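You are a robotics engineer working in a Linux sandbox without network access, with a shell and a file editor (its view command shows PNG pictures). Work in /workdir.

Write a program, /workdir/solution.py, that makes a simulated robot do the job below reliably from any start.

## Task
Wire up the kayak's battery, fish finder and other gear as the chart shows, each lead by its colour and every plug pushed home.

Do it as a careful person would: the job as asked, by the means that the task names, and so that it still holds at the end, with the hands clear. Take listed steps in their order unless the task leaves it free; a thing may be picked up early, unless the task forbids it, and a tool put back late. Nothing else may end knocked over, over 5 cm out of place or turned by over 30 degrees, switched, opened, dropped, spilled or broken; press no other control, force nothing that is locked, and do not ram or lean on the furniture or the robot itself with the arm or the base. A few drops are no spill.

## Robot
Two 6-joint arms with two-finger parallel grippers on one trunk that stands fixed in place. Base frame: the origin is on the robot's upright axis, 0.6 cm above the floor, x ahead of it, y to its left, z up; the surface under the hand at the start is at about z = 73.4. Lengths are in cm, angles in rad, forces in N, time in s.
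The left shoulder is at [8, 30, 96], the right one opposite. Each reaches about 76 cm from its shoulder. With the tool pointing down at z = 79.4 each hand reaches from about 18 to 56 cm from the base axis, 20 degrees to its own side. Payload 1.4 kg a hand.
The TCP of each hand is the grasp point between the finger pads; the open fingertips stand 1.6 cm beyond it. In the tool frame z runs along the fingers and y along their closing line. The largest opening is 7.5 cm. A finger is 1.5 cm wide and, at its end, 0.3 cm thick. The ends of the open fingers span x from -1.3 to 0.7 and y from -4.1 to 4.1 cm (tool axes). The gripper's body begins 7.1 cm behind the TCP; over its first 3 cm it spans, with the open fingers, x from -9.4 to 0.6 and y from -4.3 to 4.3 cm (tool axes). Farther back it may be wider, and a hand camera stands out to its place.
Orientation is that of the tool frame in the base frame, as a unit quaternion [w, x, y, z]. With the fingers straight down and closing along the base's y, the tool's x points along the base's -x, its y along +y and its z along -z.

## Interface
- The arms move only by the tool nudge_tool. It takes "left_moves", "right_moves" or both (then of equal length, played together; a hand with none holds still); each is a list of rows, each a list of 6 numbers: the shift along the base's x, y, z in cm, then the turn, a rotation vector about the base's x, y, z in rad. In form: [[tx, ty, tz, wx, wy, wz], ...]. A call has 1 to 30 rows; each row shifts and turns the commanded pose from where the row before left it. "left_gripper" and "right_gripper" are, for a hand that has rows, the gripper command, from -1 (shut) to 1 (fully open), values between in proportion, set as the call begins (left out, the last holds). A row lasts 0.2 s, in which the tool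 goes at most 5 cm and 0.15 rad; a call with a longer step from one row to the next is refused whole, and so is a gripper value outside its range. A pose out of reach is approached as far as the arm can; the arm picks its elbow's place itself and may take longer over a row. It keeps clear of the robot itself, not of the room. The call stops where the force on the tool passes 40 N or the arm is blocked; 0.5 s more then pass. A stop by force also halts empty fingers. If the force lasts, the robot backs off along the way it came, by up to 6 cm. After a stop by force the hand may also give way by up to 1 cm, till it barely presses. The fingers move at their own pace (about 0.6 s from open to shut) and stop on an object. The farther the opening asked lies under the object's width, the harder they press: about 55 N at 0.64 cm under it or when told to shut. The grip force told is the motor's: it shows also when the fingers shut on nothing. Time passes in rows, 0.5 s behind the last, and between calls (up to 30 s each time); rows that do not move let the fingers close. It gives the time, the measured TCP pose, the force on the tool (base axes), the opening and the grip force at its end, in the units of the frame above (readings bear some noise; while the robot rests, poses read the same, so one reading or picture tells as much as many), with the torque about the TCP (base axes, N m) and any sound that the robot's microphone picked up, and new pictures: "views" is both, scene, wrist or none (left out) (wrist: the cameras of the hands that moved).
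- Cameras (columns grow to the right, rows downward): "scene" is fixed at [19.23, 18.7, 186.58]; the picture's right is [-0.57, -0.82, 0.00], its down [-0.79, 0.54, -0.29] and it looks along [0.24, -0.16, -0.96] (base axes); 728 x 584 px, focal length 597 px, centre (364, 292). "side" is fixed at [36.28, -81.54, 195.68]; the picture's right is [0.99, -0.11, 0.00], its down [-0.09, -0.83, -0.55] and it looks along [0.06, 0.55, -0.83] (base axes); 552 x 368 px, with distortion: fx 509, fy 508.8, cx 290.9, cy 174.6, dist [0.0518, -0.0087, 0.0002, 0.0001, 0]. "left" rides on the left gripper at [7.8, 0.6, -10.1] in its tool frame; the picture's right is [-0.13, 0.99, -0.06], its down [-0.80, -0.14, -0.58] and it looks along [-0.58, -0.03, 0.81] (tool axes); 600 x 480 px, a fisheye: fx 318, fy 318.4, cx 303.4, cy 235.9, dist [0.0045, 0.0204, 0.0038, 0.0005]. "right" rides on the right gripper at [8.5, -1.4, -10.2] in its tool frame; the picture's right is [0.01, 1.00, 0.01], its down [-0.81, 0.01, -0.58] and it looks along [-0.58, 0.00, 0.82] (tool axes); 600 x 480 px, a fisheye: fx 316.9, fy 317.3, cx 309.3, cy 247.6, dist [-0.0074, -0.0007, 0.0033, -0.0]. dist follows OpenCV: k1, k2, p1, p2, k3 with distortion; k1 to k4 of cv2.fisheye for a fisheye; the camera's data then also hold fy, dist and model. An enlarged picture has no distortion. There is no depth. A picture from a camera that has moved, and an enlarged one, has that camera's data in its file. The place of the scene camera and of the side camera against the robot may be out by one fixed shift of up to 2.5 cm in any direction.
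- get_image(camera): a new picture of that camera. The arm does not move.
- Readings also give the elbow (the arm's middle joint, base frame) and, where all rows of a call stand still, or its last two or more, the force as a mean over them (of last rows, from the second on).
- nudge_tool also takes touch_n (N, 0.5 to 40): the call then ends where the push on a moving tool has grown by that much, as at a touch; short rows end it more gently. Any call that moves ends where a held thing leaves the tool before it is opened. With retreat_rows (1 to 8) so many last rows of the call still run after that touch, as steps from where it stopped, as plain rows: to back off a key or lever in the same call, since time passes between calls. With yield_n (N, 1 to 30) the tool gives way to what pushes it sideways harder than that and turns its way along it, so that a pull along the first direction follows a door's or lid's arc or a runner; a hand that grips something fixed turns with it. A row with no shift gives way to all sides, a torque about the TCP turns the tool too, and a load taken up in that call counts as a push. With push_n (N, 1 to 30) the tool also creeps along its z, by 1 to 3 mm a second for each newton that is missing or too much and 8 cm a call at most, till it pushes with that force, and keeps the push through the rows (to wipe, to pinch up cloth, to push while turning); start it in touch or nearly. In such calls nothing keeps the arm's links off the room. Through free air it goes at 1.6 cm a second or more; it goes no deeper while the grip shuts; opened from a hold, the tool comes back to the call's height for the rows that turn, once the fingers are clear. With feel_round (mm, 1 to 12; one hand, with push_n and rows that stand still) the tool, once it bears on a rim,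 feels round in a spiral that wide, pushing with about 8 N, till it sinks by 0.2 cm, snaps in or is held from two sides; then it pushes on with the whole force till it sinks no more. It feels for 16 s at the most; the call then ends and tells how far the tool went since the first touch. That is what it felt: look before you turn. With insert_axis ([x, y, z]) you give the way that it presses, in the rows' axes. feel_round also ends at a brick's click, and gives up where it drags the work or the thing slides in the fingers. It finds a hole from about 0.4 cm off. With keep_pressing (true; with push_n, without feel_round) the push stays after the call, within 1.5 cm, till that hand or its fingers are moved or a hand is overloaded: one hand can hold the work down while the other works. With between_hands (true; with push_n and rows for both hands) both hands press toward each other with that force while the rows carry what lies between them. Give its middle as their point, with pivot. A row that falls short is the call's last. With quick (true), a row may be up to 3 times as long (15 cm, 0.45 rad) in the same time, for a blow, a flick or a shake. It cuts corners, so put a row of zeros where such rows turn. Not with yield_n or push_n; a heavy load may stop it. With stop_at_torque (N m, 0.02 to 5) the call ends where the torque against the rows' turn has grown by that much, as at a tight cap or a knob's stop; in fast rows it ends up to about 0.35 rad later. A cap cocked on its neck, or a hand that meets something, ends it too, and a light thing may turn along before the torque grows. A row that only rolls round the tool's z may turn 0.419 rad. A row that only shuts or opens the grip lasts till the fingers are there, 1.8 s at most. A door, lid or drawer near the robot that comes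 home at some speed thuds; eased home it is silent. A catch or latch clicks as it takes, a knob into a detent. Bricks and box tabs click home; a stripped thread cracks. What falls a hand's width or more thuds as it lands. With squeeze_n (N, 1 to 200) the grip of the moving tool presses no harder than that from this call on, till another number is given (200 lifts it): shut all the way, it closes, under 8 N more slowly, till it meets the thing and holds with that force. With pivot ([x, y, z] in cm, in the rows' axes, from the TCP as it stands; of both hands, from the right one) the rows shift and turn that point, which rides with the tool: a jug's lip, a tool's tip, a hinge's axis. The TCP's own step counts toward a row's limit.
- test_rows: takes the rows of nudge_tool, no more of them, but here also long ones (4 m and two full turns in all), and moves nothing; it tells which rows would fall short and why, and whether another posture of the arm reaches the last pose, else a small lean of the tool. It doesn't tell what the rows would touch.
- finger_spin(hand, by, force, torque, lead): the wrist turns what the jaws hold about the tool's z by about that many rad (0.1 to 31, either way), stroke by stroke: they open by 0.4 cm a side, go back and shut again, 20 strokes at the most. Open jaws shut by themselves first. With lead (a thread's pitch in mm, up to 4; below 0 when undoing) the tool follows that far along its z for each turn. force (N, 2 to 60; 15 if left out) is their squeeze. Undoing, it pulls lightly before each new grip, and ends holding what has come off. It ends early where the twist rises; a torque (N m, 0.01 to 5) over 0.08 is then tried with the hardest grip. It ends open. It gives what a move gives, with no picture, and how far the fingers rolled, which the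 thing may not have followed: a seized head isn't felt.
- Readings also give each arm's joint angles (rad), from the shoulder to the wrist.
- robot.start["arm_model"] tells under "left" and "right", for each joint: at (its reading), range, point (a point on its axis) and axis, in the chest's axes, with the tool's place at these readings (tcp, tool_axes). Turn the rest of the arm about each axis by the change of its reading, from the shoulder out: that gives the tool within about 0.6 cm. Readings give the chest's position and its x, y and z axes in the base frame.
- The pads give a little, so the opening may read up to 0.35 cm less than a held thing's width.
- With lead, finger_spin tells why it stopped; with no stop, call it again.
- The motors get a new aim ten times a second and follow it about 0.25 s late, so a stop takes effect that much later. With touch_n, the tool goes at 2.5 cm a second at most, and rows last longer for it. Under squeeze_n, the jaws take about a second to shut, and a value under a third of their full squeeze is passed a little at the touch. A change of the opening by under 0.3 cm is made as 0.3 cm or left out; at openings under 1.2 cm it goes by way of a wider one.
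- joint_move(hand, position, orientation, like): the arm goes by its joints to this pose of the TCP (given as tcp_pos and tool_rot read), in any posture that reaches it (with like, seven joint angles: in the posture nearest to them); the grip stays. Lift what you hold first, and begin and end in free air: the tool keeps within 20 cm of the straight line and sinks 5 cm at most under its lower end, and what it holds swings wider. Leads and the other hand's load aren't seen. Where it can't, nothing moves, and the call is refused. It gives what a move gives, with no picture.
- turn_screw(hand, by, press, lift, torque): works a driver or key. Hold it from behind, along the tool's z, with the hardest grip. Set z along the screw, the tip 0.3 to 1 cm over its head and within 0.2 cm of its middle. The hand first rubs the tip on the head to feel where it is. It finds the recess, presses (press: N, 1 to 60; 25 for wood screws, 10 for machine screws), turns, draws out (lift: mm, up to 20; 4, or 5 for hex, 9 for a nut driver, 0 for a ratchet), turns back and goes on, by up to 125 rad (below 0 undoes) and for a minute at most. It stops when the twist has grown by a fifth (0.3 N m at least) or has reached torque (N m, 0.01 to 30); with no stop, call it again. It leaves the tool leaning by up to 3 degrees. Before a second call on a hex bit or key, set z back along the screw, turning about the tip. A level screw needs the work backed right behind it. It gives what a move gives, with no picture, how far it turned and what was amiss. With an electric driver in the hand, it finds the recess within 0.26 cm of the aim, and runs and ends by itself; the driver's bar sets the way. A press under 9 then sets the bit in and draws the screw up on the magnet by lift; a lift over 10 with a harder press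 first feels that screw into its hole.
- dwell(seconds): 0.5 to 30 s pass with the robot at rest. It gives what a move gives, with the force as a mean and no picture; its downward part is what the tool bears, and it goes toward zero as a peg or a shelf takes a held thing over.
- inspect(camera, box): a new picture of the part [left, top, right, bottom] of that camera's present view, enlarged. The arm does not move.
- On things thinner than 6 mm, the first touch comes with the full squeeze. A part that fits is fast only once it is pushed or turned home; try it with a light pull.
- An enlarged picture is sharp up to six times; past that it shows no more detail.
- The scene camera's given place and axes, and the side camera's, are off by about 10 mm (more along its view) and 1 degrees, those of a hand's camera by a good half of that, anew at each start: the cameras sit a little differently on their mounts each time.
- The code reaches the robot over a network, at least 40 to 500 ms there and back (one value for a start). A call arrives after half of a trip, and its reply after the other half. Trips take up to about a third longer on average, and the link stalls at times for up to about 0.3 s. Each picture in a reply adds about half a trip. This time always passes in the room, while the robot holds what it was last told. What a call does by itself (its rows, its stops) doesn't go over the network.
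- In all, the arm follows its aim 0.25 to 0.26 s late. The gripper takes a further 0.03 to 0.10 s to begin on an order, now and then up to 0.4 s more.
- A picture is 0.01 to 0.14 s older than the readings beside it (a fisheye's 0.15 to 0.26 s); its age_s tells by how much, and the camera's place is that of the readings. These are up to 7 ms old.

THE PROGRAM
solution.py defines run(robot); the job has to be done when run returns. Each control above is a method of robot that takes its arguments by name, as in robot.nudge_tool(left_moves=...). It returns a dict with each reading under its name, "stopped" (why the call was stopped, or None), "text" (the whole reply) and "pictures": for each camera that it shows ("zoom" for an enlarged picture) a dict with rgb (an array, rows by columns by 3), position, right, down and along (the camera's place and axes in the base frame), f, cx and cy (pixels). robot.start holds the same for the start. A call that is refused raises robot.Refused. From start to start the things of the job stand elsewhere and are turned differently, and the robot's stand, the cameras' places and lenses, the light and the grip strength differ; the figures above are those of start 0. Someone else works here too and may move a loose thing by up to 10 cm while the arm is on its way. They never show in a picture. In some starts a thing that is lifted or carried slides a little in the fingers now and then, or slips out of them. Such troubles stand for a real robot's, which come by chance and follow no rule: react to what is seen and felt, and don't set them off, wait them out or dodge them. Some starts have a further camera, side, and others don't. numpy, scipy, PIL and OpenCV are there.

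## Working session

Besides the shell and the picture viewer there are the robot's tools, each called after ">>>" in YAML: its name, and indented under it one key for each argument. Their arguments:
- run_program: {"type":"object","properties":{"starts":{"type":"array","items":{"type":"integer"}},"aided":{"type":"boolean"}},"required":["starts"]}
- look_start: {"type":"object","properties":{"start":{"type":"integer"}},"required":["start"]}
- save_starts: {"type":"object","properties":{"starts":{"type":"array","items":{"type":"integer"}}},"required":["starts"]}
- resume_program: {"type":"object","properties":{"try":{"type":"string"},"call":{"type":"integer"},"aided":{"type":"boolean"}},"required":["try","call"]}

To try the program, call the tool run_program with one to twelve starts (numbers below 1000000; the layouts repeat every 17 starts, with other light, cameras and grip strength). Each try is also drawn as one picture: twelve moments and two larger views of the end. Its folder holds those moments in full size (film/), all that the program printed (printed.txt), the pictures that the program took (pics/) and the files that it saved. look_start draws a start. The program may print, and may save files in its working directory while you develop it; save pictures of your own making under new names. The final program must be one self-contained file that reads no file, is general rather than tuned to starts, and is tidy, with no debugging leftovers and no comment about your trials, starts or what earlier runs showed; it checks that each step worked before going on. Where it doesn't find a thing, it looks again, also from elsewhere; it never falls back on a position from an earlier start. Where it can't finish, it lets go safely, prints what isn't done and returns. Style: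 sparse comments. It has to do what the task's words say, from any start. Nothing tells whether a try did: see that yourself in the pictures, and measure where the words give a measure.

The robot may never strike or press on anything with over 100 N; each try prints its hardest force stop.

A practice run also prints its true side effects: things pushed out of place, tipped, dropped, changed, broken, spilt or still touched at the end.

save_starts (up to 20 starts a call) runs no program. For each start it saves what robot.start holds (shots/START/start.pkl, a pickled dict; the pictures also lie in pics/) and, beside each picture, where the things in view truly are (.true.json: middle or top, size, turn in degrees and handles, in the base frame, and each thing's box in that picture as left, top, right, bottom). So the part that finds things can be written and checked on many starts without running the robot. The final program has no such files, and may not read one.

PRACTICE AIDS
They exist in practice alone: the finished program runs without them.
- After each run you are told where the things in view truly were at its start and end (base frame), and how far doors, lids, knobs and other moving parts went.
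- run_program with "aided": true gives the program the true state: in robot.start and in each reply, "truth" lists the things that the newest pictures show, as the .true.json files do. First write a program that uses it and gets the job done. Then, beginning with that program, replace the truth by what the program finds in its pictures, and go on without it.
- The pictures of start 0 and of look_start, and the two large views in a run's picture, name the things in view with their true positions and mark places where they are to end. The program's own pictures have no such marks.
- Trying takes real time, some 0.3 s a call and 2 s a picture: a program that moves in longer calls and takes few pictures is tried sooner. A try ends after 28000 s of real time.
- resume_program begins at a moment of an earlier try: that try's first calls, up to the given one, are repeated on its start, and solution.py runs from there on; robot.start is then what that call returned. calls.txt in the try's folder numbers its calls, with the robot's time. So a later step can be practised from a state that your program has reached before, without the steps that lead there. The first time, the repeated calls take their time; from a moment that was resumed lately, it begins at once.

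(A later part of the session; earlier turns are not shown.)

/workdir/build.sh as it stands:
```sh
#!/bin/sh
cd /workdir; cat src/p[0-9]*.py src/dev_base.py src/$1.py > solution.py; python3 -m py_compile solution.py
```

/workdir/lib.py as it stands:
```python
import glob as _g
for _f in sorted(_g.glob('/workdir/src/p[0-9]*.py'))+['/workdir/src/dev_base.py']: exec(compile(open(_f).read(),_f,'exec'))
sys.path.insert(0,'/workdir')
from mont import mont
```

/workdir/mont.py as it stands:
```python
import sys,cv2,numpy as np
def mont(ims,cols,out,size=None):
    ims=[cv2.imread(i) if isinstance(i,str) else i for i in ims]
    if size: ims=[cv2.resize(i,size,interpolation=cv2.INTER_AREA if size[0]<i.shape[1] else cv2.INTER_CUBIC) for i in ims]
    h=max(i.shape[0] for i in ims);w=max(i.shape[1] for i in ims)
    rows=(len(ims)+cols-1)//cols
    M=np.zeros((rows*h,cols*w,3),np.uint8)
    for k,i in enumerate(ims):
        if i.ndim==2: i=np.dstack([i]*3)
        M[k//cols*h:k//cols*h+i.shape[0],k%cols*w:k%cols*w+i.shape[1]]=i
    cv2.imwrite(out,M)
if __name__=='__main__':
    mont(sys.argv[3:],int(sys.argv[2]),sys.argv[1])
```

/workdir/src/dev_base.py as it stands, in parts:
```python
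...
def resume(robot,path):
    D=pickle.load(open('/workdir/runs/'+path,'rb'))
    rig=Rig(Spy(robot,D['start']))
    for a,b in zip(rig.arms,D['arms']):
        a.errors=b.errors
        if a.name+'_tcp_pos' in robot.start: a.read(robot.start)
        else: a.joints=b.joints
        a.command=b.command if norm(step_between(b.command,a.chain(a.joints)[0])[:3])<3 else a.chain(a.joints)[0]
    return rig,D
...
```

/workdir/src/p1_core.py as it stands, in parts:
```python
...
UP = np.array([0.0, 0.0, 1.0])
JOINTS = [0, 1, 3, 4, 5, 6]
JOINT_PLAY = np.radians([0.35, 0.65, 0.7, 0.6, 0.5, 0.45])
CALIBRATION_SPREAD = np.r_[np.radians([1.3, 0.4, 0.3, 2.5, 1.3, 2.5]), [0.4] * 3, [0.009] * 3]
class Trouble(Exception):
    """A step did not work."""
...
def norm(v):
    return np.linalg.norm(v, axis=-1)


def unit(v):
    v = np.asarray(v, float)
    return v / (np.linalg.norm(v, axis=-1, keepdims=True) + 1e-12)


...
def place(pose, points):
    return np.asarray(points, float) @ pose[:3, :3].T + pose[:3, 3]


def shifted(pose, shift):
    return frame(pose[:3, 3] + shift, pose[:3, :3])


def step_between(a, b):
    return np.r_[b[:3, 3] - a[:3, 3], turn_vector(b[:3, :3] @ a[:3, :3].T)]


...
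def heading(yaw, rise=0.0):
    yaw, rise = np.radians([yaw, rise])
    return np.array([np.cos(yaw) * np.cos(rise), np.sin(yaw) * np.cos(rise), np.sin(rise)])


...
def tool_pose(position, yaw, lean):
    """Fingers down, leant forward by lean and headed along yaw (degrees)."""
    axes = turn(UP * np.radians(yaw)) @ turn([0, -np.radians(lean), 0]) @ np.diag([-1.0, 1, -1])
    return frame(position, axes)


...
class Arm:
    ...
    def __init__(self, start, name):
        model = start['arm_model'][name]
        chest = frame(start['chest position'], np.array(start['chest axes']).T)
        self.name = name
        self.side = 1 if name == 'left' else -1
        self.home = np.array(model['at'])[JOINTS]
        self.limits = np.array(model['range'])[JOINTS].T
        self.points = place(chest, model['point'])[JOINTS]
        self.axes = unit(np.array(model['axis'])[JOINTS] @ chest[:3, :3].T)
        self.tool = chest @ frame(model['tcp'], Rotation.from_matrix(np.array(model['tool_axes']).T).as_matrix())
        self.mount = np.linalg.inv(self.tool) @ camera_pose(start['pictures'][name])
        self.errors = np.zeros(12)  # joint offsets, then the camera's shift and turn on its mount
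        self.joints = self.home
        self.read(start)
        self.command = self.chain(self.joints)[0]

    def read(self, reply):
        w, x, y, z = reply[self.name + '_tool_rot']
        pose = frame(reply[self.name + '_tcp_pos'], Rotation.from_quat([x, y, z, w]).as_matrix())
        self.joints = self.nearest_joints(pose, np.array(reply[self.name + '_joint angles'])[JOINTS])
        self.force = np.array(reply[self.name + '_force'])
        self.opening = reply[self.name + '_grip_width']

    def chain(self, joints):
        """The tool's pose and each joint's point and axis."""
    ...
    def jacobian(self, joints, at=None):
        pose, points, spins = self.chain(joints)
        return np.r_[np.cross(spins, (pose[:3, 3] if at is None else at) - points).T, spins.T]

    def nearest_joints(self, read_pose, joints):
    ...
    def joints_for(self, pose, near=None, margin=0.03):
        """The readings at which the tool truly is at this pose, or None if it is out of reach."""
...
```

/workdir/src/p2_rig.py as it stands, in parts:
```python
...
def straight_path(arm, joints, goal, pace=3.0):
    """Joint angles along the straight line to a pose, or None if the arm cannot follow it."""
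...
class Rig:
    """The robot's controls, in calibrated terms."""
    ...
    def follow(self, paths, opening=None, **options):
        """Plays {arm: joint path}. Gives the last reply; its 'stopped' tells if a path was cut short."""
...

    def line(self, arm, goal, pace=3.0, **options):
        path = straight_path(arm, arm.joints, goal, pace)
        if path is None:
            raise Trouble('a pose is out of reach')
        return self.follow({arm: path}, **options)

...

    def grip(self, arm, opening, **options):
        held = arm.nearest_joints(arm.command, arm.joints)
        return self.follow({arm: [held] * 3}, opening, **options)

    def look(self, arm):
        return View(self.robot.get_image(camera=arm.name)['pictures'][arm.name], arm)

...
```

View /workdir/tmp/a.jpg

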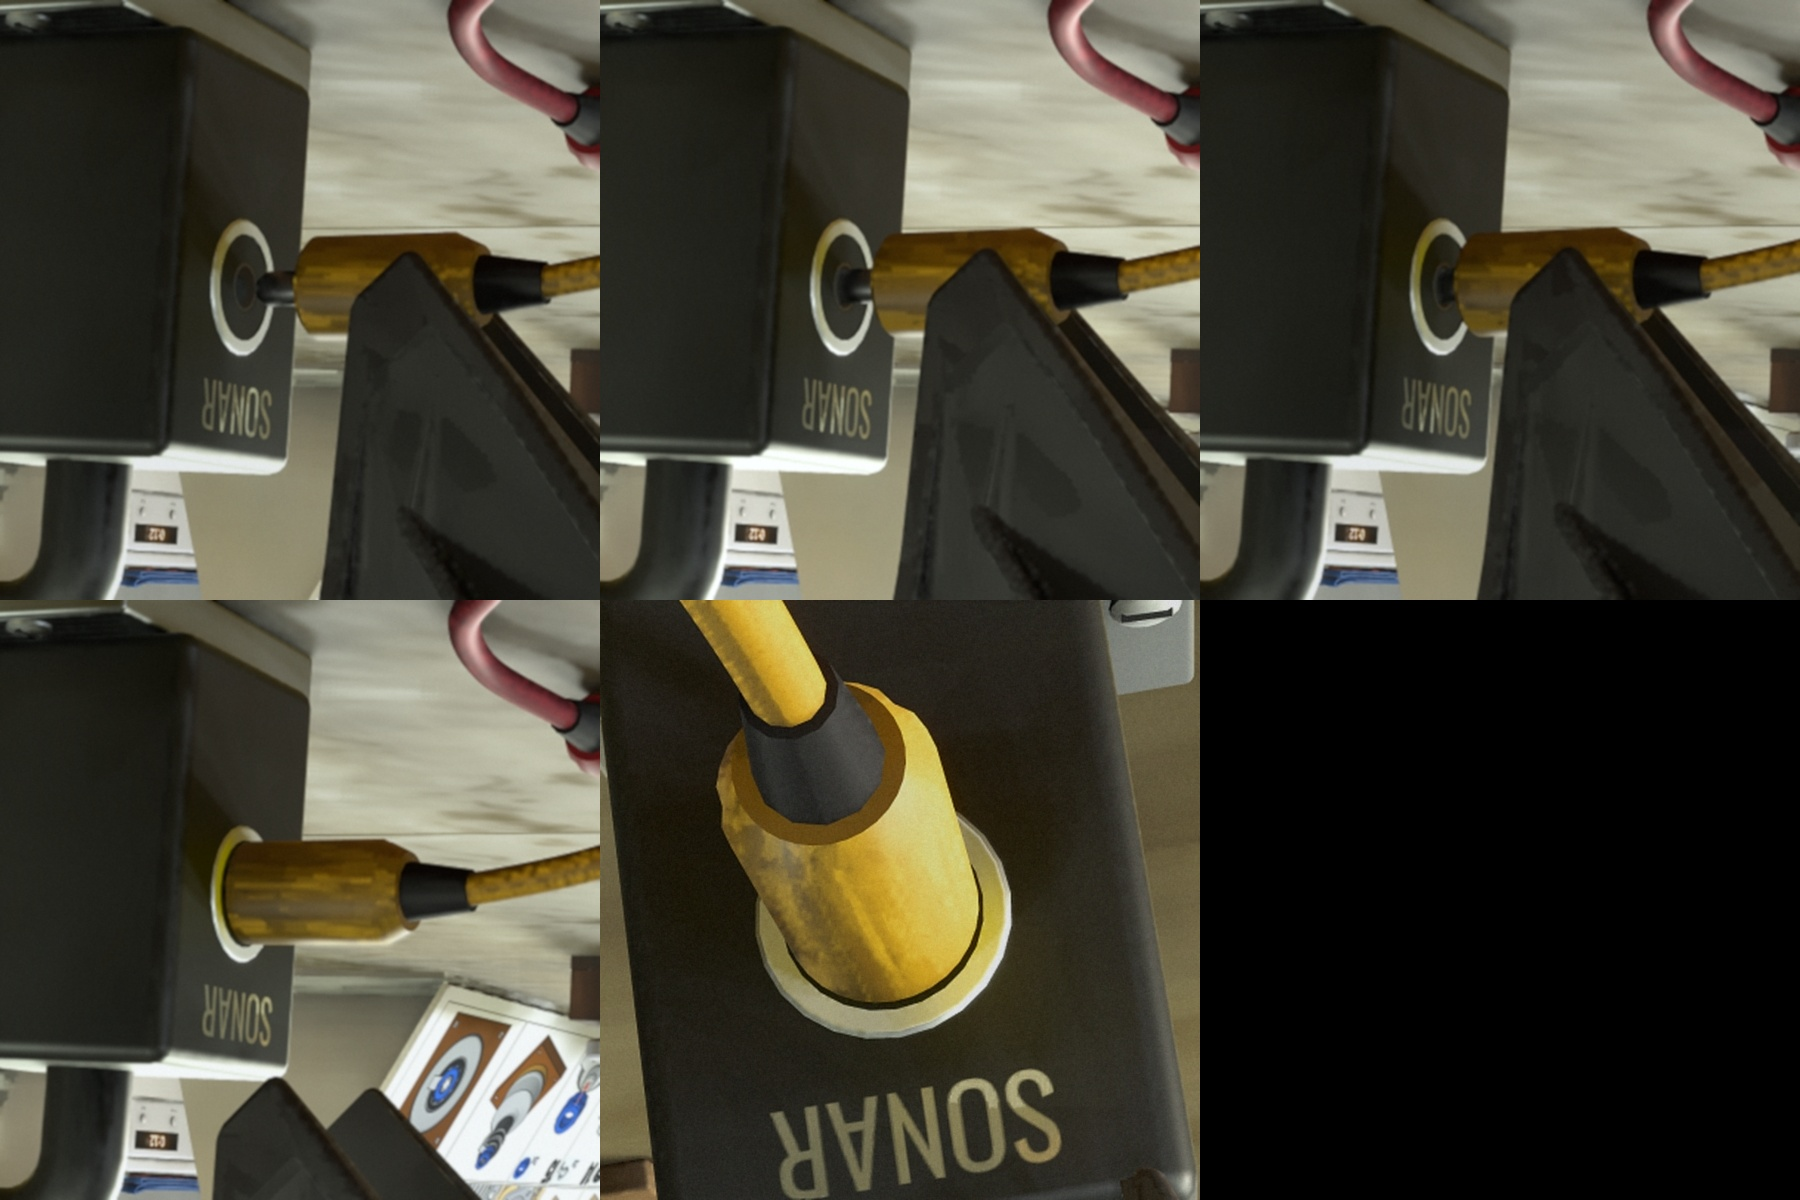

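```bash
cd /workdir
python3 - <<'E'
s=open('/workdir/src/p1_core.py').read()
s=s.replace("JOINT_PLAY = np.radians([0.35, 0.65, 0.7, 0.6, 0.5, 0.45])","JOINT_PLAY = np.radians([0.2, 0.5, 0.55, 0.5, 0.35, 0.35])\nJOINT_STIFFNESS = np.array([80.0, 80, 80, 10, 10, 10])")
s=s.replace("""        self.joints = self.home
""","""        self.droop = np.zeros(6)  # the middle of the band in which friction holds each joint behind its aim
        self.joints = self.home
""")
open('/workdir/src/p1_core.py','w').write(s)
s=open('/workdir/src/p2_rig.py').read()
a=s.index("    def line(");b=s.index("    def grip(")
s=s[:a]+'''    def glide(self, arm, path, **options):
        """Follows a joint path, easing out, with each joint's aim ahead by what its friction takes."""
        before = path[-2] if len(path) > 1 else arm.joints
        path = [arm.joints] + path[:-1] + [before + (path[-1] - before) * part for part in (0.5, 0.8, 0.95, 1)]
        ways = np.tanh(np.diff(path, axis=0) / 0.001)
        ways[-4:] = np.tanh((path[-1] - before) / 0.001)
        reply = self.follow({arm: list(path[1:] + arm.droop + JOINT_PLAY * ways)}, **options)
        if not reply['stopped']:
            lag, moved = arm.nearest_joints(arm.command, arm.joints) - arm.joints, arm.joints - before
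            arm.droop = np.where(moved * ways[-1] > 0.001, lag - JOINT_PLAY * np.sign(moved),
                                 arm.droop.clip(lag - JOINT_PLAY, lag + JOINT_PLAY)).clip(-0.04, 0.04)
        return reply

    def line(self, arm, goal, pace=3.0, **options):
        path = straight_path(arm, arm.joints, goal, pace)
        if path is None:
            raise Trouble('a pose is out of reach')
        return self.glide(arm, path, **options)

'''+s[b:]
open('/workdir/src/p2_rig.py','w').write(s)
E
cat > src/e5.py <<'E'
def run(robot):
    rig=Rig(robot);L,R=rig.arms;rng=np.random.default_rng(0);log=[]
    for a in rig.arms:
      for k in range(6):
        yaw=rng.uniform(-60,50)*a.side
        T=tool_pose([rng.uniform(33,36),rng.uniform(15,40)*a.side,84],yaw,42)
        d=-UP if k%2 else heading(yaw)
        E=[]
        for gap in (4,2,1,.3,0,0,0):
            G=shifted(T,-d*gap);q=a.joints
            try: rig.line(a,G,pace=3 if gap==4 else .7)
            except Trouble: break
            e=step_between(G,a.pose)[:3];E.append((e@d,norm(e-d*(e@d))))
            log.append((a.side,gap,q,a.joints,a.nearest_joints(a.command,a.joints),a.joints_for(G,a.joints)))
        print(a.name,k%2,*np.array(E).T)
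    V=[]
    rig.line(L,tool_pose([30,8,86],0,0),opening=2.4)
    for p,yaw,l in(([31,-14,92],80,50),([20,-10,96],50,50)):
        try:
            rig.line(R,tool_pose(p,yaw,l));V.append((rig.look(R),L.pose))
        except Trouble: print('no')
    pickle.dump((log,rig.arms,V),open('log.pkl','wb'))
    print(' '*3000)
E
./build.sh e5
```

```text
(no output)
```

>>> run_program:
  starts: [34,35,39]
  aided: true

```text
start 34: the program ran to its end; ended at 174 s after 89 calls; force stops 0; side effects: none; picture: runs/014_start34/film.png
truly, at the start (base frame, cm): white lead middle [32.9, -9.7, 73.6]; white plug middle [31.4, 19.4, 74.1], turned -4.0 degrees; white plug middle [40.8, -38.2, 74.1], turned -11.0 degrees; blue lead middle [44.2, -19.4, 73.7]; blue plug middle [44.4, 1.1, 74.1], turned 11.0 degrees; blue plug middle [42.5, -39.6, 74.1], turned -156.0 degrees; yellow lead middle [43.6, 24.0, 73.9]; yellow plug middle [48.4, 39.8, 74.1], turned -112.0 degrees; yellow plug middle [40.0, 7.9, 74.1], turned -18.0 degrees; green lead middle [46.0, -29.3, 73.9]; green plug middle [46.6, -14.4, 74.1], turned -102.0 degrees; green plug middle [48.2, -44.0, 74.1], turned -109.0 degrees; red lead middle [44.3, 31.5, 73.7]; red plug middle [42.8, 47.8, 74.1], turned -84.0 degrees; red plug middle [47.8, 15.4, 74.1], turned 6.0 degrees; kayak battery middle [58.0, 7.6, 82.0], turned -85.0 degrees
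truly, at the end (base frame, cm): white lead middle [32.9, -9.7, 73.6]; white plug middle [31.4, 19.4, 74.1], turned -4.0 degrees; white plug middle [40.8, -38.2, 74.1], turned -11.0 degrees; blue lead middle [44.2, -19.4, 73.7]; blue plug middle [44.4, 1.1, 74.1], turned 11.0 degrees; blue plug middle [42.5, -39.6, 74.1], turned -156.0 degrees; yellow lead middle [43.6, 24.0, 73.9]; yellow plug middle [48.4, 39.8, 74.1], turned -112.0 degrees; yellow plug middle [40.0, 7.9, 74.1], turned -18.0 degrees; green lead middle [46.0, -29.3, 73.9]; green plug middle [46.6, -14.4, 74.1], turned -102.0 degrees; green plug middle [48.2, -44.0, 74.1], turned -109.0 degrees; red lead middle [44.3, 31.5, 73.7]; red plug middle [42.8, 47.8, 74.1], turned -84.0 degrees; red plug middle [47.8, 15.4, 74.1], turned 6.0 degrees; kayak battery middle [58.0, 7.6, 82.0], turned -85.0 degrees

start 35: the program ran to its end; ended at 172 s after 89 calls; force stops 0; side effects: none; picture: runs/014_start35/film.png
truly, at the start (base frame, cm): white lead middle [46.5, -6.8, 74.1]; white plug middle [47.5, 22.4, 74.6], turned -19.0 degrees; white plug middle [46.5, -35.9, 74.6], turned -4.0 degrees; blue lead middle [37.5, -20.6, 74.2]; blue plug middle [39.1, 0.0, 74.6], turned 108.0 degrees; blue plug middle [36.2, -41.2, 74.6], turned -58.0 degrees; yellow lead middle [54.7, 32.5, 74.2]; yellow plug middle [59.8, 48.3, 74.6], turned -56.0 degrees; yellow plug middle [49.6, 16.6, 74.6], turned -178.0 degrees; green lead middle [38.6, -24.4, 74.4]; green plug middle [41.0, -8.7, 74.6], turned -157.0 degrees; green plug middle [40.3, -40.4, 74.6], turned 16.0 degrees; red lead middle [45.4, 23.5, 74.2]; red plug middle [52.3, 38.1, 74.6], turned -141.0 degrees; red plug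 middle [40.8, 7.7, 74.6], turned 8.0 degrees; kayak battery middle [60.5, 3.0, 83.0], turned -111.0 degrees
truly, at the end (base frame, cm): white lead middle [46.5, -6.8, 74.1]; white plug middle [47.5, 22.4, 74.6], turned -19.0 degrees; white plug middle [46.5, -35.9, 74.6], turned -4.0 degrees; blue lead middle [37.5, -20.6, 74.2]; blue plug middle [39.1, 0.0, 74.6], turned 108.0 degrees; blue plug middle [36.2, -41.2, 74.6], turned -58.0 degrees; yellow lead middle [54.7, 32.5, 74.2]; yellow plug middle [59.8, 48.3, 74.6], turned -56.0 degrees; yellow plug middle [49.6, 16.6, 74.6], turned -178.0 degrees; green lead middle [38.6, -24.4, 74.4]; green plug middle [41.0, -8.7, 74.6], turned -157.0 degrees; green plug middle [40.3, -40.4, 74.6], turned 16.0 degrees; red lead middle [45.4, 23.5, 74.2]; red plug middle [52.3, 38.1, 74.6], turned -141.0 degrees; red plug middle [40.8, 7.7, 74.6], turned 8.0 degrees; kayak battery middle [60.5, 3.0, 83.0], turned -111.0 degrees

start 39: the program ran to its end; ended at 152 s after 89 calls; force stops 0; side effects: none; picture: runs/014_start39/film.png
truly, at the start (base frame, cm): white lead middle [43.6, 7.7, 75.2]; white plug middle [40.5, 36.1, 75.4], turned 13.0 degrees; white plug middle [30.7, -13.6, 74.4], turned 163.0 degrees; blue lead middle [32.5, -12.4, 74.3]; blue plug middle [33.6, 6.8, 75.5], turned -23.0 degrees; blue plug middle [39.3, -31.2, 75.4], turned -149.0 degrees; yellow lead middle [31.7, 32.0, 75.0]; yellow plug middle [31.7, 47.2, 75.4], turned -21.0 degrees; yellow plug middle [40.5, 19.4, 75.4], turned -115.0 degrees; green lead middle [51.3, -16.2, 75.0]; green plug middle [45.9, -1.0, 75.4], turned 142.0 degrees; green plug middle [55.8, -31.6, 75.4], turned 173.0 degrees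; red lead middle [47.8, 37.9, 75.0]; red plug middle [48.6, 54.5, 75.4], turned -132.0 degrees; red plug middle [48.6, 21.3, 75.4], turned -142.0 degrees; kayak battery middle [59.8, 14.5, 83.6], turned -90.0 degrees
truly, at the end (base frame, cm): white lead middle [43.6, 7.7, 75.2]; white plug middle [40.5, 36.1, 75.4], turned 13.0 degrees; white plug middle [30.7, -13.6, 74.4], turned 163.0 degrees; blue lead middle [32.5, -12.4, 74.3]; blue plug middle [33.6, 6.8, 75.5], turned -23.0 degrees; blue plug middle [39.3, -31.2, 75.4], turned -149.0 degrees; yellow lead middle [31.7, 32.0, 75.0]; yellow plug middle [31.7, 47.2, 75.4], turned -21.0 degrees; yellow plug middle [40.5, 19.4, 75.4], turned -115.0 degrees; green lead middle [51.3, -16.2, 75.0]; green plug middle [45.9, -1.0, 75.4], turned 142.0 degrees; green plug middle [55.8, -31.6, 75.4], turned 173.0 degrees; red lead middle [47.8, 37.9, 75.0]; red plug middle [48.6, 54.5, 75.4], turned -132.0 degrees; red plug middle [48.6, 21.3, 75.4], turned -142.0 degrees; kayak battery middle [59.8, 14.5, 83.6], turned -90.0 degrees
```

```bash
cd /workdir && cat runs/014_*/printed.txt | grep -v '^ *$'
```

```text
left 0 [ 0.2  -0.04  0.01 -0.01  0.09 -0.26  0.14] [0.3  0.16 0.1  0.09 0.13 0.3  0.06]
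left 1 [ 0.26 -0.1   0.   -0.02  0.02 -0.05 -0.04] [0.1  0.22 0.16 0.11 0.07 0.09 0.11]
left 0 [-0.16 -0.29  0.12 -0.26  0.13 -0.01  0.1 ] [0.18 0.26 0.17 0.23 0.08 0.11 0.08]
left 1 [ 0.28 -0.06 -0.09  0.21 -0.13  0.16 -0.02] [0.15 0.07 0.15 0.11 0.12 0.08 0.11]
left 0 [-0.02  0.05  0.09 -0.03 -0.07  0.19 -0.19] [0.05 0.05 0.09 0.03 0.16 0.27 0.27]
left 1 [ 0.17  0.   -0.13  0.02  0.09  0.13 -0.17] [0.08 0.07 0.16 0.06 0.12 0.24 0.27]
right 0 [ 0.01 -0.09 -0.05 -0.11  0.05  0.21 -0.19] [0.03 0.09 0.07 0.07 0.03 0.12 0.14]
right 1 [ 0.07 -0.01  0.12 -0.13  0.07 -0.02  0.01] [0.13 0.02 0.14 0.12 0.07 0.09 0.09]
right 0 [ 0.01 -0.09  0.14 -0.05  0.22 -0.09 -0.03] [0.13 0.11 0.11 0.07 0.14 0.08 0.01]
right 1 [ 0.23 -0.01  0.01  0.06  0.01  0.03 -0.  ] [0.28 0.05 0.04 0.1  0.1  0.15 0.05]
right 0 [ 0.16 -0.05 -0.02  0.02  0.04 -0.06  0.02] [0.23 0.23 0.04 0.07 0.05 0.03 0.02]
right 1 [ 0.05  0.08 -0.02 -0.02  0.02  0.06 -0.12] [0.04 0.05 0.05 0.1  0.06 0.14 0.11]
left 0 [ 0.24 -0.13 -0.01  0.07 -0.08 -0.04  0.03] [0.32 0.09 0.03 0.08 0.1  0.15 0.05]
left 1 [ 0.42  0.09 -0.07 -0.11  0.    0.05 -0.01] [0.11 0.09 0.06 0.07 0.1  0.26 0.16]
left 0 [-0.07 -0.15  0.07 -0.04 -0.11  0.03  0.02] [0.19 0.16 0.08 0.04 0.09 0.02 0.04]
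left 1 [-0.1   0.09 -0.11 -0.01 -0.13  0.12  0.17] [0.07 0.17 0.17 0.12 0.18 0.27 0.09]
left 0 [ 0.12 -0.05  0.04 -0.11 -0.02  0.14  0.01] [0.25 0.04 0.1  0.08 0.1  0.05 0.06]
left 1 [ 0.36 -0.05 -0.02 -0.05  0.09  0.05  0.03] [0.22 0.15 0.01 0.13 0.09 0.05 0.05]
right 0 [-0.13  0.12 -0.04  0.01  0.02  0.01  0.05] [0.1  0.03 0.1  0.06 0.07 0.07 0.1 ]
right 1 [ 0.   -0.04  0.06 -0.02  0.02 -0.02 -0.04] [0.06 0.12 0.02 0.05 0.08 0.1  0.16]
right 0 [ 0.07 -0.05  0.16 -0.1  -0.07  0.06 -0.02] [0.15 0.22 0.1  0.19 0.1  0.11 0.14]
right 1 [ 0.05  0.01 -0.05  0.08  0.02 -0.05  0.  ] [0.14 0.03 0.05 0.11 0.11 0.05 0.04]
right 0 [ 0.17 -0.07 -0.06 -0.04 -0.02 -0.01  0.07] [0.09 0.1  0.05 0.13 0.07 0.04 0.1 ]
right 1 [-0.02  0.05  0.12 -0.03  0.07 -0.19  0.22] [0.12 0.04 0.08 0.05 0.02 0.04 0.08]
left 0 [ 0.15 -0.08 -0.02  0.09 -0.02  0.01 -0.02] [0.36 0.14 0.02 0.05 0.09 0.09 0.1 ]
left 1 [ 0.23 -0.07  0.19 -0.17  0.   -0.02 -0.03] [0.03 0.14 0.21 0.08 0.02 0.18 0.27]
left 0 [-0.22 -0.    0.01 -0.08  0.12  0.06 -0.02] [0.42 0.04 0.17 0.11 0.1  0.21 0.1 ]
left 1 [ 0.11 -0.04  0.05 -0.14  0.12  0.05 -0.06] [0.24 0.09 0.08 0.02 0.03 0.14 0.21]
left 0 [ 0.09 -0.09 -0.11 -0.06  0.04  0.07 -0.1 ] [0.09 0.24 0.14 0.1  0.06 0.11 0.18]
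left 1 [ 0.07  0.08 -0.05  0.02  0.05 -0.02 -0.02] [0.09 0.09 0.11 0.12 0.06 0.09 0.06]
right 0 [-0.09  0.    0.08 -0.04 -0.02 -0.11  0.1 ] [0.08 0.14 0.07 0.01 0.04 0.08 0.12]
right 1 [ 0.11 -0.03 -0.03  0.07 -0.1   0.04 -0.05] [0.13 0.02 0.08 0.11 0.19 0.11 0.1 ]
right 0 [-0.07  0.04  0.07 -0.07 -0.08 -0.    0.1 ] [0.09 0.06 0.13 0.01 0.08 0.04 0.14]
right 1 [ 0.06 -0.08 -0.02 -0.02  0.05  0.04  0.  ] [0.19 0.11 0.05 0.13 0.02 0.05 0.06]
right 0 [-0.11  0.13 -0.13 -0.01  0.01  0.02 -0.01] [0.25 0.17 0.15 0.02 0.04 0.04 0.04]
right 1 [ 0.18 -0.1  -0.01  0.07 -0.05 -0.1   0.14] [0.21 0.06 0.1  0.04 0.12 0.24 0.27]
```

```bash
cd /workdir && cat > tmp/t.py <<'E'
exec(open('lib.py').read())
import matplotlib;matplotlib.use('Agg');import matplotlib.pyplot as plt
E
python3 tmp/t.py; cat > tmp/t.py <<'E'
exec(open('lib.py').read())
ims=[]
for s in (34,35,39):
    log,arms,V=pickle.load(open('runs/014_start%d/log.pkl'%s,'rb'))
    for side in (1,-1):
        A=[l for l in log if l[0]==side and l[1]<4]
        q0,q1,c,t=[np.degrees([l[i] for l in A]) for i in (2,3,4,5)]
        lag=c-q1;mv=q1-q0;want=t-q0
        print(s,side,' | '.join('%.2f±%.2f %.2f±%.2f'%(lag[mv[:,j]>.1,j].mean(),lag[mv[:,j]>.1,j].std(),lag[mv[:,j]<-.1,j].mean(),lag[mv[:,j]<-.1,j].std()) for j in range(6)))
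        ims.append((want,q1-t))
want=np.concatenate([i[0] for i in ims]);err=np.concatenate([i[1] for i in ims])*np.sign(want)
for lo,hi in((0,.04),(.04,.08),(.08,.15),(.15,.3),(.3,.6),(.6,1.2),(1.2,9)):
    print(lo,hi,' | '.join('%3d %5.2f±%.2f'%(m.sum(),err[m,j].mean(),err[m,j].std()) for j in range(6) for m in [(abs(want[:,j])>=lo)&(abs(want[:,j])<hi)]))
mont([v.rgb[::-1,::-1,::-1] for v,_ in V],2,'tmp/a.jpg',(900,720))
E
python3 tmp/t.py 2>/dev/null
```

```text
34 1 0.75±0.52 0.45±0.46 | 0.28±0.37 -0.64±0.25 | 1.06±0.52 0.33±0.45 | -0.77±0.62 -1.26±0.73 | 0.94±0.74 0.07±0.75 | 1.06±0.51 0.45±0.35
34 -1 0.21±0.13 -0.12±0.13 | 0.36±0.16 -0.64±0.17 | 0.43±0.14 -0.62±0.16 | 0.51±0.26 -0.44±0.28 | 0.28±0.24 -0.32±0.30 | 0.26±0.21 -0.21±0.19
35 1 0.82±0.53 0.72±0.42 | 0.25±0.50 -0.70±0.38 | 1.18±0.71 0.23±0.38 | -0.39±0.67 -1.27±0.85 | 0.62±0.80 0.47±0.75 | 1.09±0.55 0.70±0.34
35 -1 0.12±0.20 -0.11±0.18 | 0.28±0.12 -0.32±0.37 | 0.46±0.18 -0.59±0.16 | 0.48±0.19 -0.27±0.33 | 0.24±0.25 -0.27±0.14 | 0.38±0.22 -0.17±0.27
39 1 0.74±0.42 0.57±0.42 | 0.11±0.46 -0.70±0.45 | 1.18±0.55 0.32±0.36 | -0.26±0.52 -1.18±0.75 | 0.41±0.80 0.07±0.89 | 0.90±0.63 0.34±0.44
39 -1 0.09±0.17 -0.18±0.24 | 0.66±0.13 -0.32±0.11 | 0.44±0.19 -0.60±0.20 | 0.03±0.19 -0.70±0.33 | 0.15±0.27 -0.33±0.30 | 0.24±0.12 -0.32±0.29
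0 0.04  44  0.02±0.10 |  13 -0.02±0.07 |  15  0.01±0.09 |   7  0.03±0.14 |  25  0.01±0.11 |  31  0.05±0.16
0.04 0.08  28  0.08±0.10 |  12  0.07±0.09 |   9 -0.01±0.13 |  12  0.07±0.18 |  29  0.01±0.12 |  20  0.00±0.10
0.08 0.15  39  0.10±0.10 |  23  0.06±0.13 |  25  0.09±0.16 |  21  0.15±0.33 |  41  0.07±0.18 |  28  0.16±0.19
0.15 0.3  38  0.08±0.14 |  25  0.06±0.22 |  21  0.01±0.17 |  31  0.16±0.31 |  55  0.07±0.16 |  40  0.13±0.20
0.3 0.6  21  0.03±0.17 |  18  0.02±0.19 |  35  0.05±0.21 |  26  0.24±0.29 |  24  0.10±0.22 |  51  0.11±0.27
0.6 1.2  15 -0.01±0.24 |  38  0.06±0.18 |  53  0.01±0.27 |  29  0.12±0.28 |  25 -0.06±0.23 |  20  0.16±0.26
1.2 9  31 -0.07±0.20 |  87 -0.01±0.19 |  58  0.03±0.25 |  90 -0.06±0.34 |  17  0.05±0.27 |  26 -0.05±0.21Traceback (most recent call last):
  File "/workdir/tmp/t.py", line 2, in <module>
    import matplotlib;matplotlib.use('Agg');import matplotlib.pyplot as plt
    ^^^^^^^^^^^^^^^^^
ModuleNotFoundError: No module named 'matplotlib'
```

View /workdir/tmp/a.jpg

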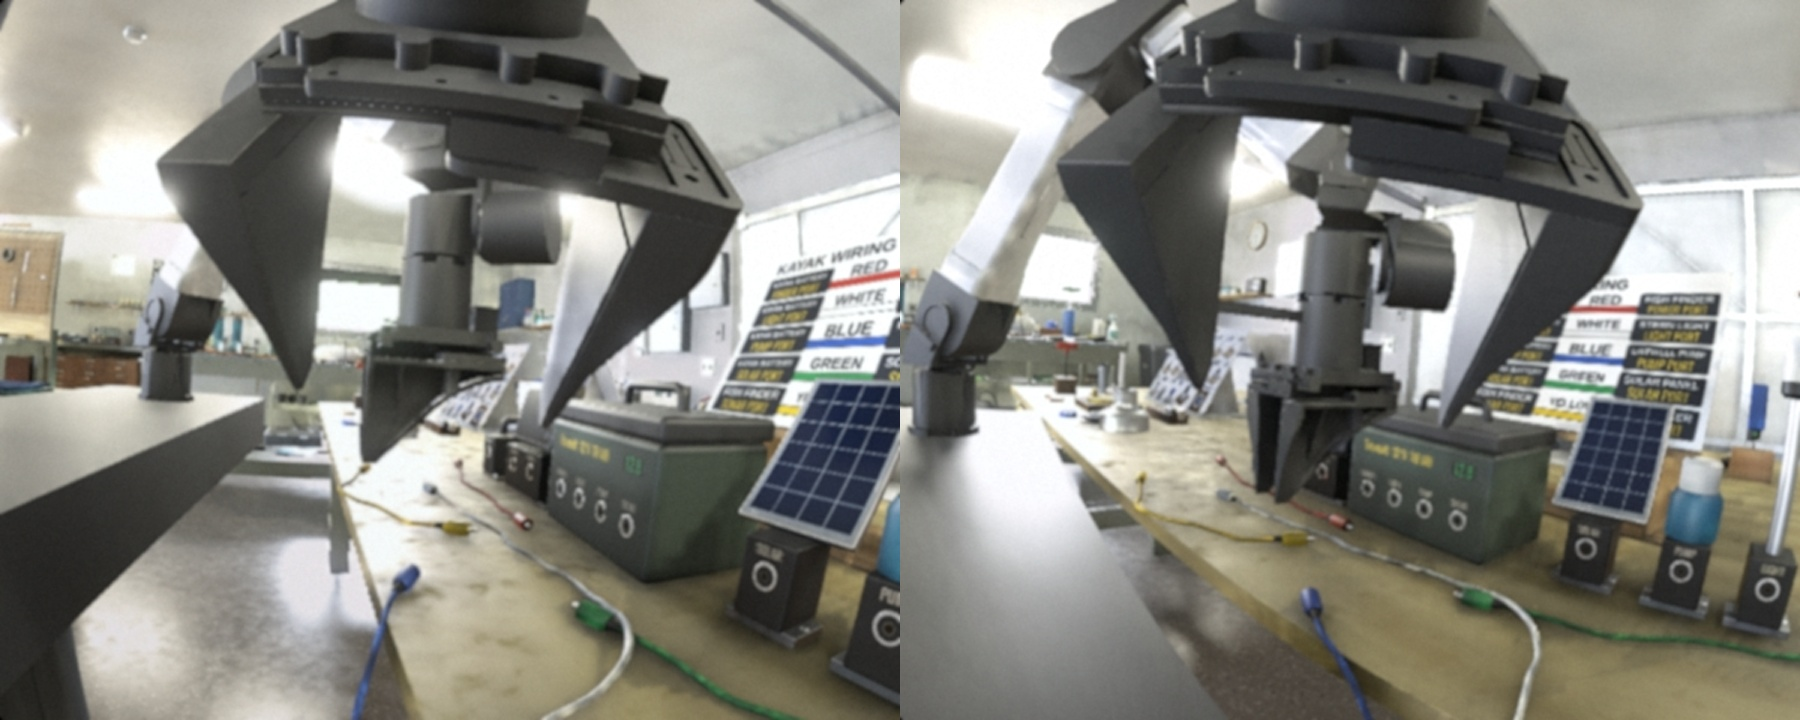

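```bash
cd /workdir && sed -i 's/np.radians(\[0.2, 0.5, 0.55, 0.5, 0.35, 0.35\])/np.radians([0.12, 0.42, 0.48, 0.36, 0.25, 0.24])/' src/p1_core.py && python3 - <<'E'
s=open('/workdir/src/dev_base.py').read()
s=s.replace("        a.errors=b.errors\n","        a.errors=b.errors;a.droop=getattr(b,'droop',np.zeros(6))\n")
open('/workdir/src/dev_base.py','w').write(s)
E
cat > src/e6.py <<'E'
def run(robot):
    rig,D=resume(robot,'012_start47/S.pkl');L,R=rig.arms;P=D['P']
    V=[];f=np.array([-1.03,0,2.35]);dd=unit([-.743,0,.669]);tip=f+.88*dd
    n=heading(-5.3);sd=np.cross(UP,n);port=np.array([51.26, 27.92, 78.07])-.13*sd-.08*UP
    def at(gap,o=(0,0),lean=42,yaw=0):
        T=tool_pose([0,0,0],-5.3+yaw,lean);return shifted(T,port-gap*n+o[0]*sd+o[1]*UP-place(T,tip))
    def rel():
        e=place(L.pose,tip)-port
        return np.array([e@n,e@sd,e[2]])
    for o in [(0,0),(.15,0),(.25,0),(.35,0),(-.2,0),(-.3,0),(0,.2),(0,.3),(0,-.2),(0,-.3),(.2,.2),(-.2,-.2),(0,.45),(.5,0)]:
        for gap in (2.5,1.2,.4): rig.line(L,at(gap,o),pace=.5)
        out=[o,rel()]
        rig.line(L,at(-.05,o),pace=.3);out.append(rel())
        lag=L.nearest_joints(L.command,L.joints)-L.joints
        for F in (3,6,9):
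            q=L.joints_for(at(-rel()[0],rel()[1:]),L.joints)
            J=L.jacobian(q,place(L.chain(q)[0],tip))[:3]/100
            r=rig.follow({L:[q+lag+J.T@(F*n)/JOINT_STIFFNESS]*3});out.append(rel())
            if 'snap' in r['text']: out.append('snap')
        rig.follow({L:[q+lag+J.T@(F*n)/JOINT_STIFFNESS for F in (6,3,0,0)]});out.append(rel())
        print(*out)
    print(' '*3000)
E
./build.sh e6
```

```text
(no output)
```

>>> resume_program:
  try: "012_start47"
  call: 53

```text
start 47: the program ran to its end; ended at 301 s after 112 calls; force stops 0; side effects: yellow lead a is still touched; picture: runs/015_start47/film.png
truly, at the start (base frame, cm): white lead middle [30.2, -6.7, 74.3]; white plug middle [31.2, 22.0, 74.7], turned -167.0 degrees; white plug middle [24.0, -35.8, 74.7], turned -143.0 degrees; blue lead middle [38.2, -29.1, 74.5]; blue plug middle [33.6, -9.2, 74.7], turned 31.0 degrees; blue plug middle [38.4, -49.5, 74.7], turned -176.0 degrees; yellow lead middle [40.8, 10.4, 74.3]; yellow plug middle [40.8, 27.0, 74.7], turned -38.0 degrees; yellow plug middle [40.9, -6.2, 74.7], turned -148.0 degrees; green lead middle [40.8, -22.5, 74.4]; green plug middle [38.7, -6.8, 74.7], turned -50.0 degrees; green plug middle [38.1, -37.7, 74.8], turned -113.0 degrees; red lead middle [46.4, 18.5, 74.4]; red plug middle [49.5, 34.4, 74.7], turned -117.0 degrees; red plug middle [43.4, 2.3, 74.7], turned -79.0 degrees; kayak battery middle [56.1, -4.2, 82.8], turned -84.0 degrees
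truly, at the end (base frame, cm): white lead middle [30.2, -6.7, 74.3]; white plug middle [31.3, 22.1, 74.7], turned -175.0 degrees; white plug middle [24.0, -35.8, 74.7], turned -138.0 degrees; blue lead middle [38.2, -29.1, 74.5]; blue plug middle [33.6, -9.2, 74.7], turned 31.0 degrees; blue plug middle [38.4, -49.5, 74.7], turned -176.0 degrees; yellow lead middle [39.1, 19.7, 76.1]; yellow plug middle [50.3, 27.7, 78.2], turned 175.0 degrees; yellow plug middle [36.0, 4.4, 74.8], turned -176.0 degrees; green lead middle [40.8, -22.5, 74.4]; green plug middle [38.7, -6.8, 74.7], turned -50.0 degrees; green plug middle [38.1, -37.7, 74.8], turned -113.0 degrees; red lead middle [46.4, 18.5, 74.4]; red plug middle [49.5, 34.4, 74.7], turned -117.0 degrees; red plug middle [43.4, 2.3, 74.7], turned -79.0 degrees; kayak battery middle [56.1, -4.2, 82.8], turned -84.0 degrees
```

```bash
cd /workdir && cat runs/015_*/printed.txt | grep -v '^ *$'
```

```text
(0, 0) [-0.47  0.02  0.01] [-0.01 -0.01 -0.01] [ 0.06 -0.08  0.07] [ 0.36 -0.07  0.14] [ 0.6  -0.03  0.19] [ 0.38 -0.02  0.03]
(0.15, 0) [-0.37  0.11  0.18] [-0.12  0.15 -0.21] [-0.01  0.12 -0.13] [ 0.07  0.17 -0.06] [0.13 0.19 0.01] [-0.06  0.14 -0.19]
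(0.25, 0) [-0.53  0.34  0.05] [-0.09  0.24 -0.11] [-0.02  0.22 -0.09] [ 0.04  0.2  -0.02] [0.15 0.18 0.06] [-0.08  0.24 -0.17]
(0.35, 0) [-0.3   0.39  0.11] [-0.09  0.36 -0.1 ] [-0.01  0.47 -0.02] [0.06 0.41 0.07] [0.15 0.33 0.13] [-0.09  0.32 -0.11]
(-0.2, 0) [-0.24 -0.08  0.17] [-0.01 -0.25  0.05] [ 0.14 -0.11  0.19] [ 0.34 -0.07  0.24] [ 0.55 -0.04  0.33] [0.34 0.03 0.13]
(-0.3, 0) [-0.39 -0.39  0.12] [-0.1  -0.33 -0.25] [-0.01 -0.37 -0.13] [ 0.04 -0.35 -0.08] [ 0.14 -0.38  0.  ] [-0.08 -0.45 -0.24]
(0, 0.2) [-0.42  0.03  0.28] [-0.09 -0.02  0.15] [ 0.09 -0.01  0.21] [ 0.29 -0.07  0.28] [ 0.4  -0.07  0.38] [ 0.19 -0.07  0.15]
(0, 0.3) [-0.45 -0.04  0.26] [-0.01  0.03  0.33] [ 0.07 -0.02  0.4 ] [0.33 0.02 0.49] [0.5  0.02 0.54] [0.28 0.   0.34]
(0, -0.2) [-0.53  0.03 -0.24] [-0.07  0.04 -0.24] [ 0.02  0.03 -0.19] [ 0.08  0.06 -0.11] [ 0.16  0.03 -0.04] [-0.05  0.08 -0.24]
(0, -0.3) [-0.5  -0.01 -0.37] [-0.1   0.05 -0.41] [ 0.01  0.07 -0.31] [ 0.09  0.12 -0.21] [ 0.16  0.06 -0.15] [-0.08  0.07 -0.37]
(0.2, 0.2) [-0.52  0.21  0.19] [0.01 0.18 0.21] [0.16 0.02 0.35] [ 0.27 -0.02  0.43] [ 0.52 -0.04  0.48] [ 0.3  -0.02  0.25]
(-0.2, -0.2) [-0.44 -0.22 -0.11] [-0.07 -0.18 -0.39] [ 0.01 -0.2  -0.31] [ 0.06 -0.22 -0.22] [ 0.16 -0.24 -0.14] [-0.05 -0.22 -0.36]
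(0, 0.45) [-0.36 -0.04  0.47] [0.03 0.13 0.42] [0.11 0.04 0.49] [0.3  0.09 0.59] [0.45 0.09 0.62] [0.25 0.02 0.44]
(0.5, 0) [-0.27  0.45  0.13] [-0.08  0.63 -0.13] [ 0.01  0.6  -0.04] [0.09 0.61 0.  ] [0.16 0.52 0.07] [-0.06  0.63 -0.13]
```

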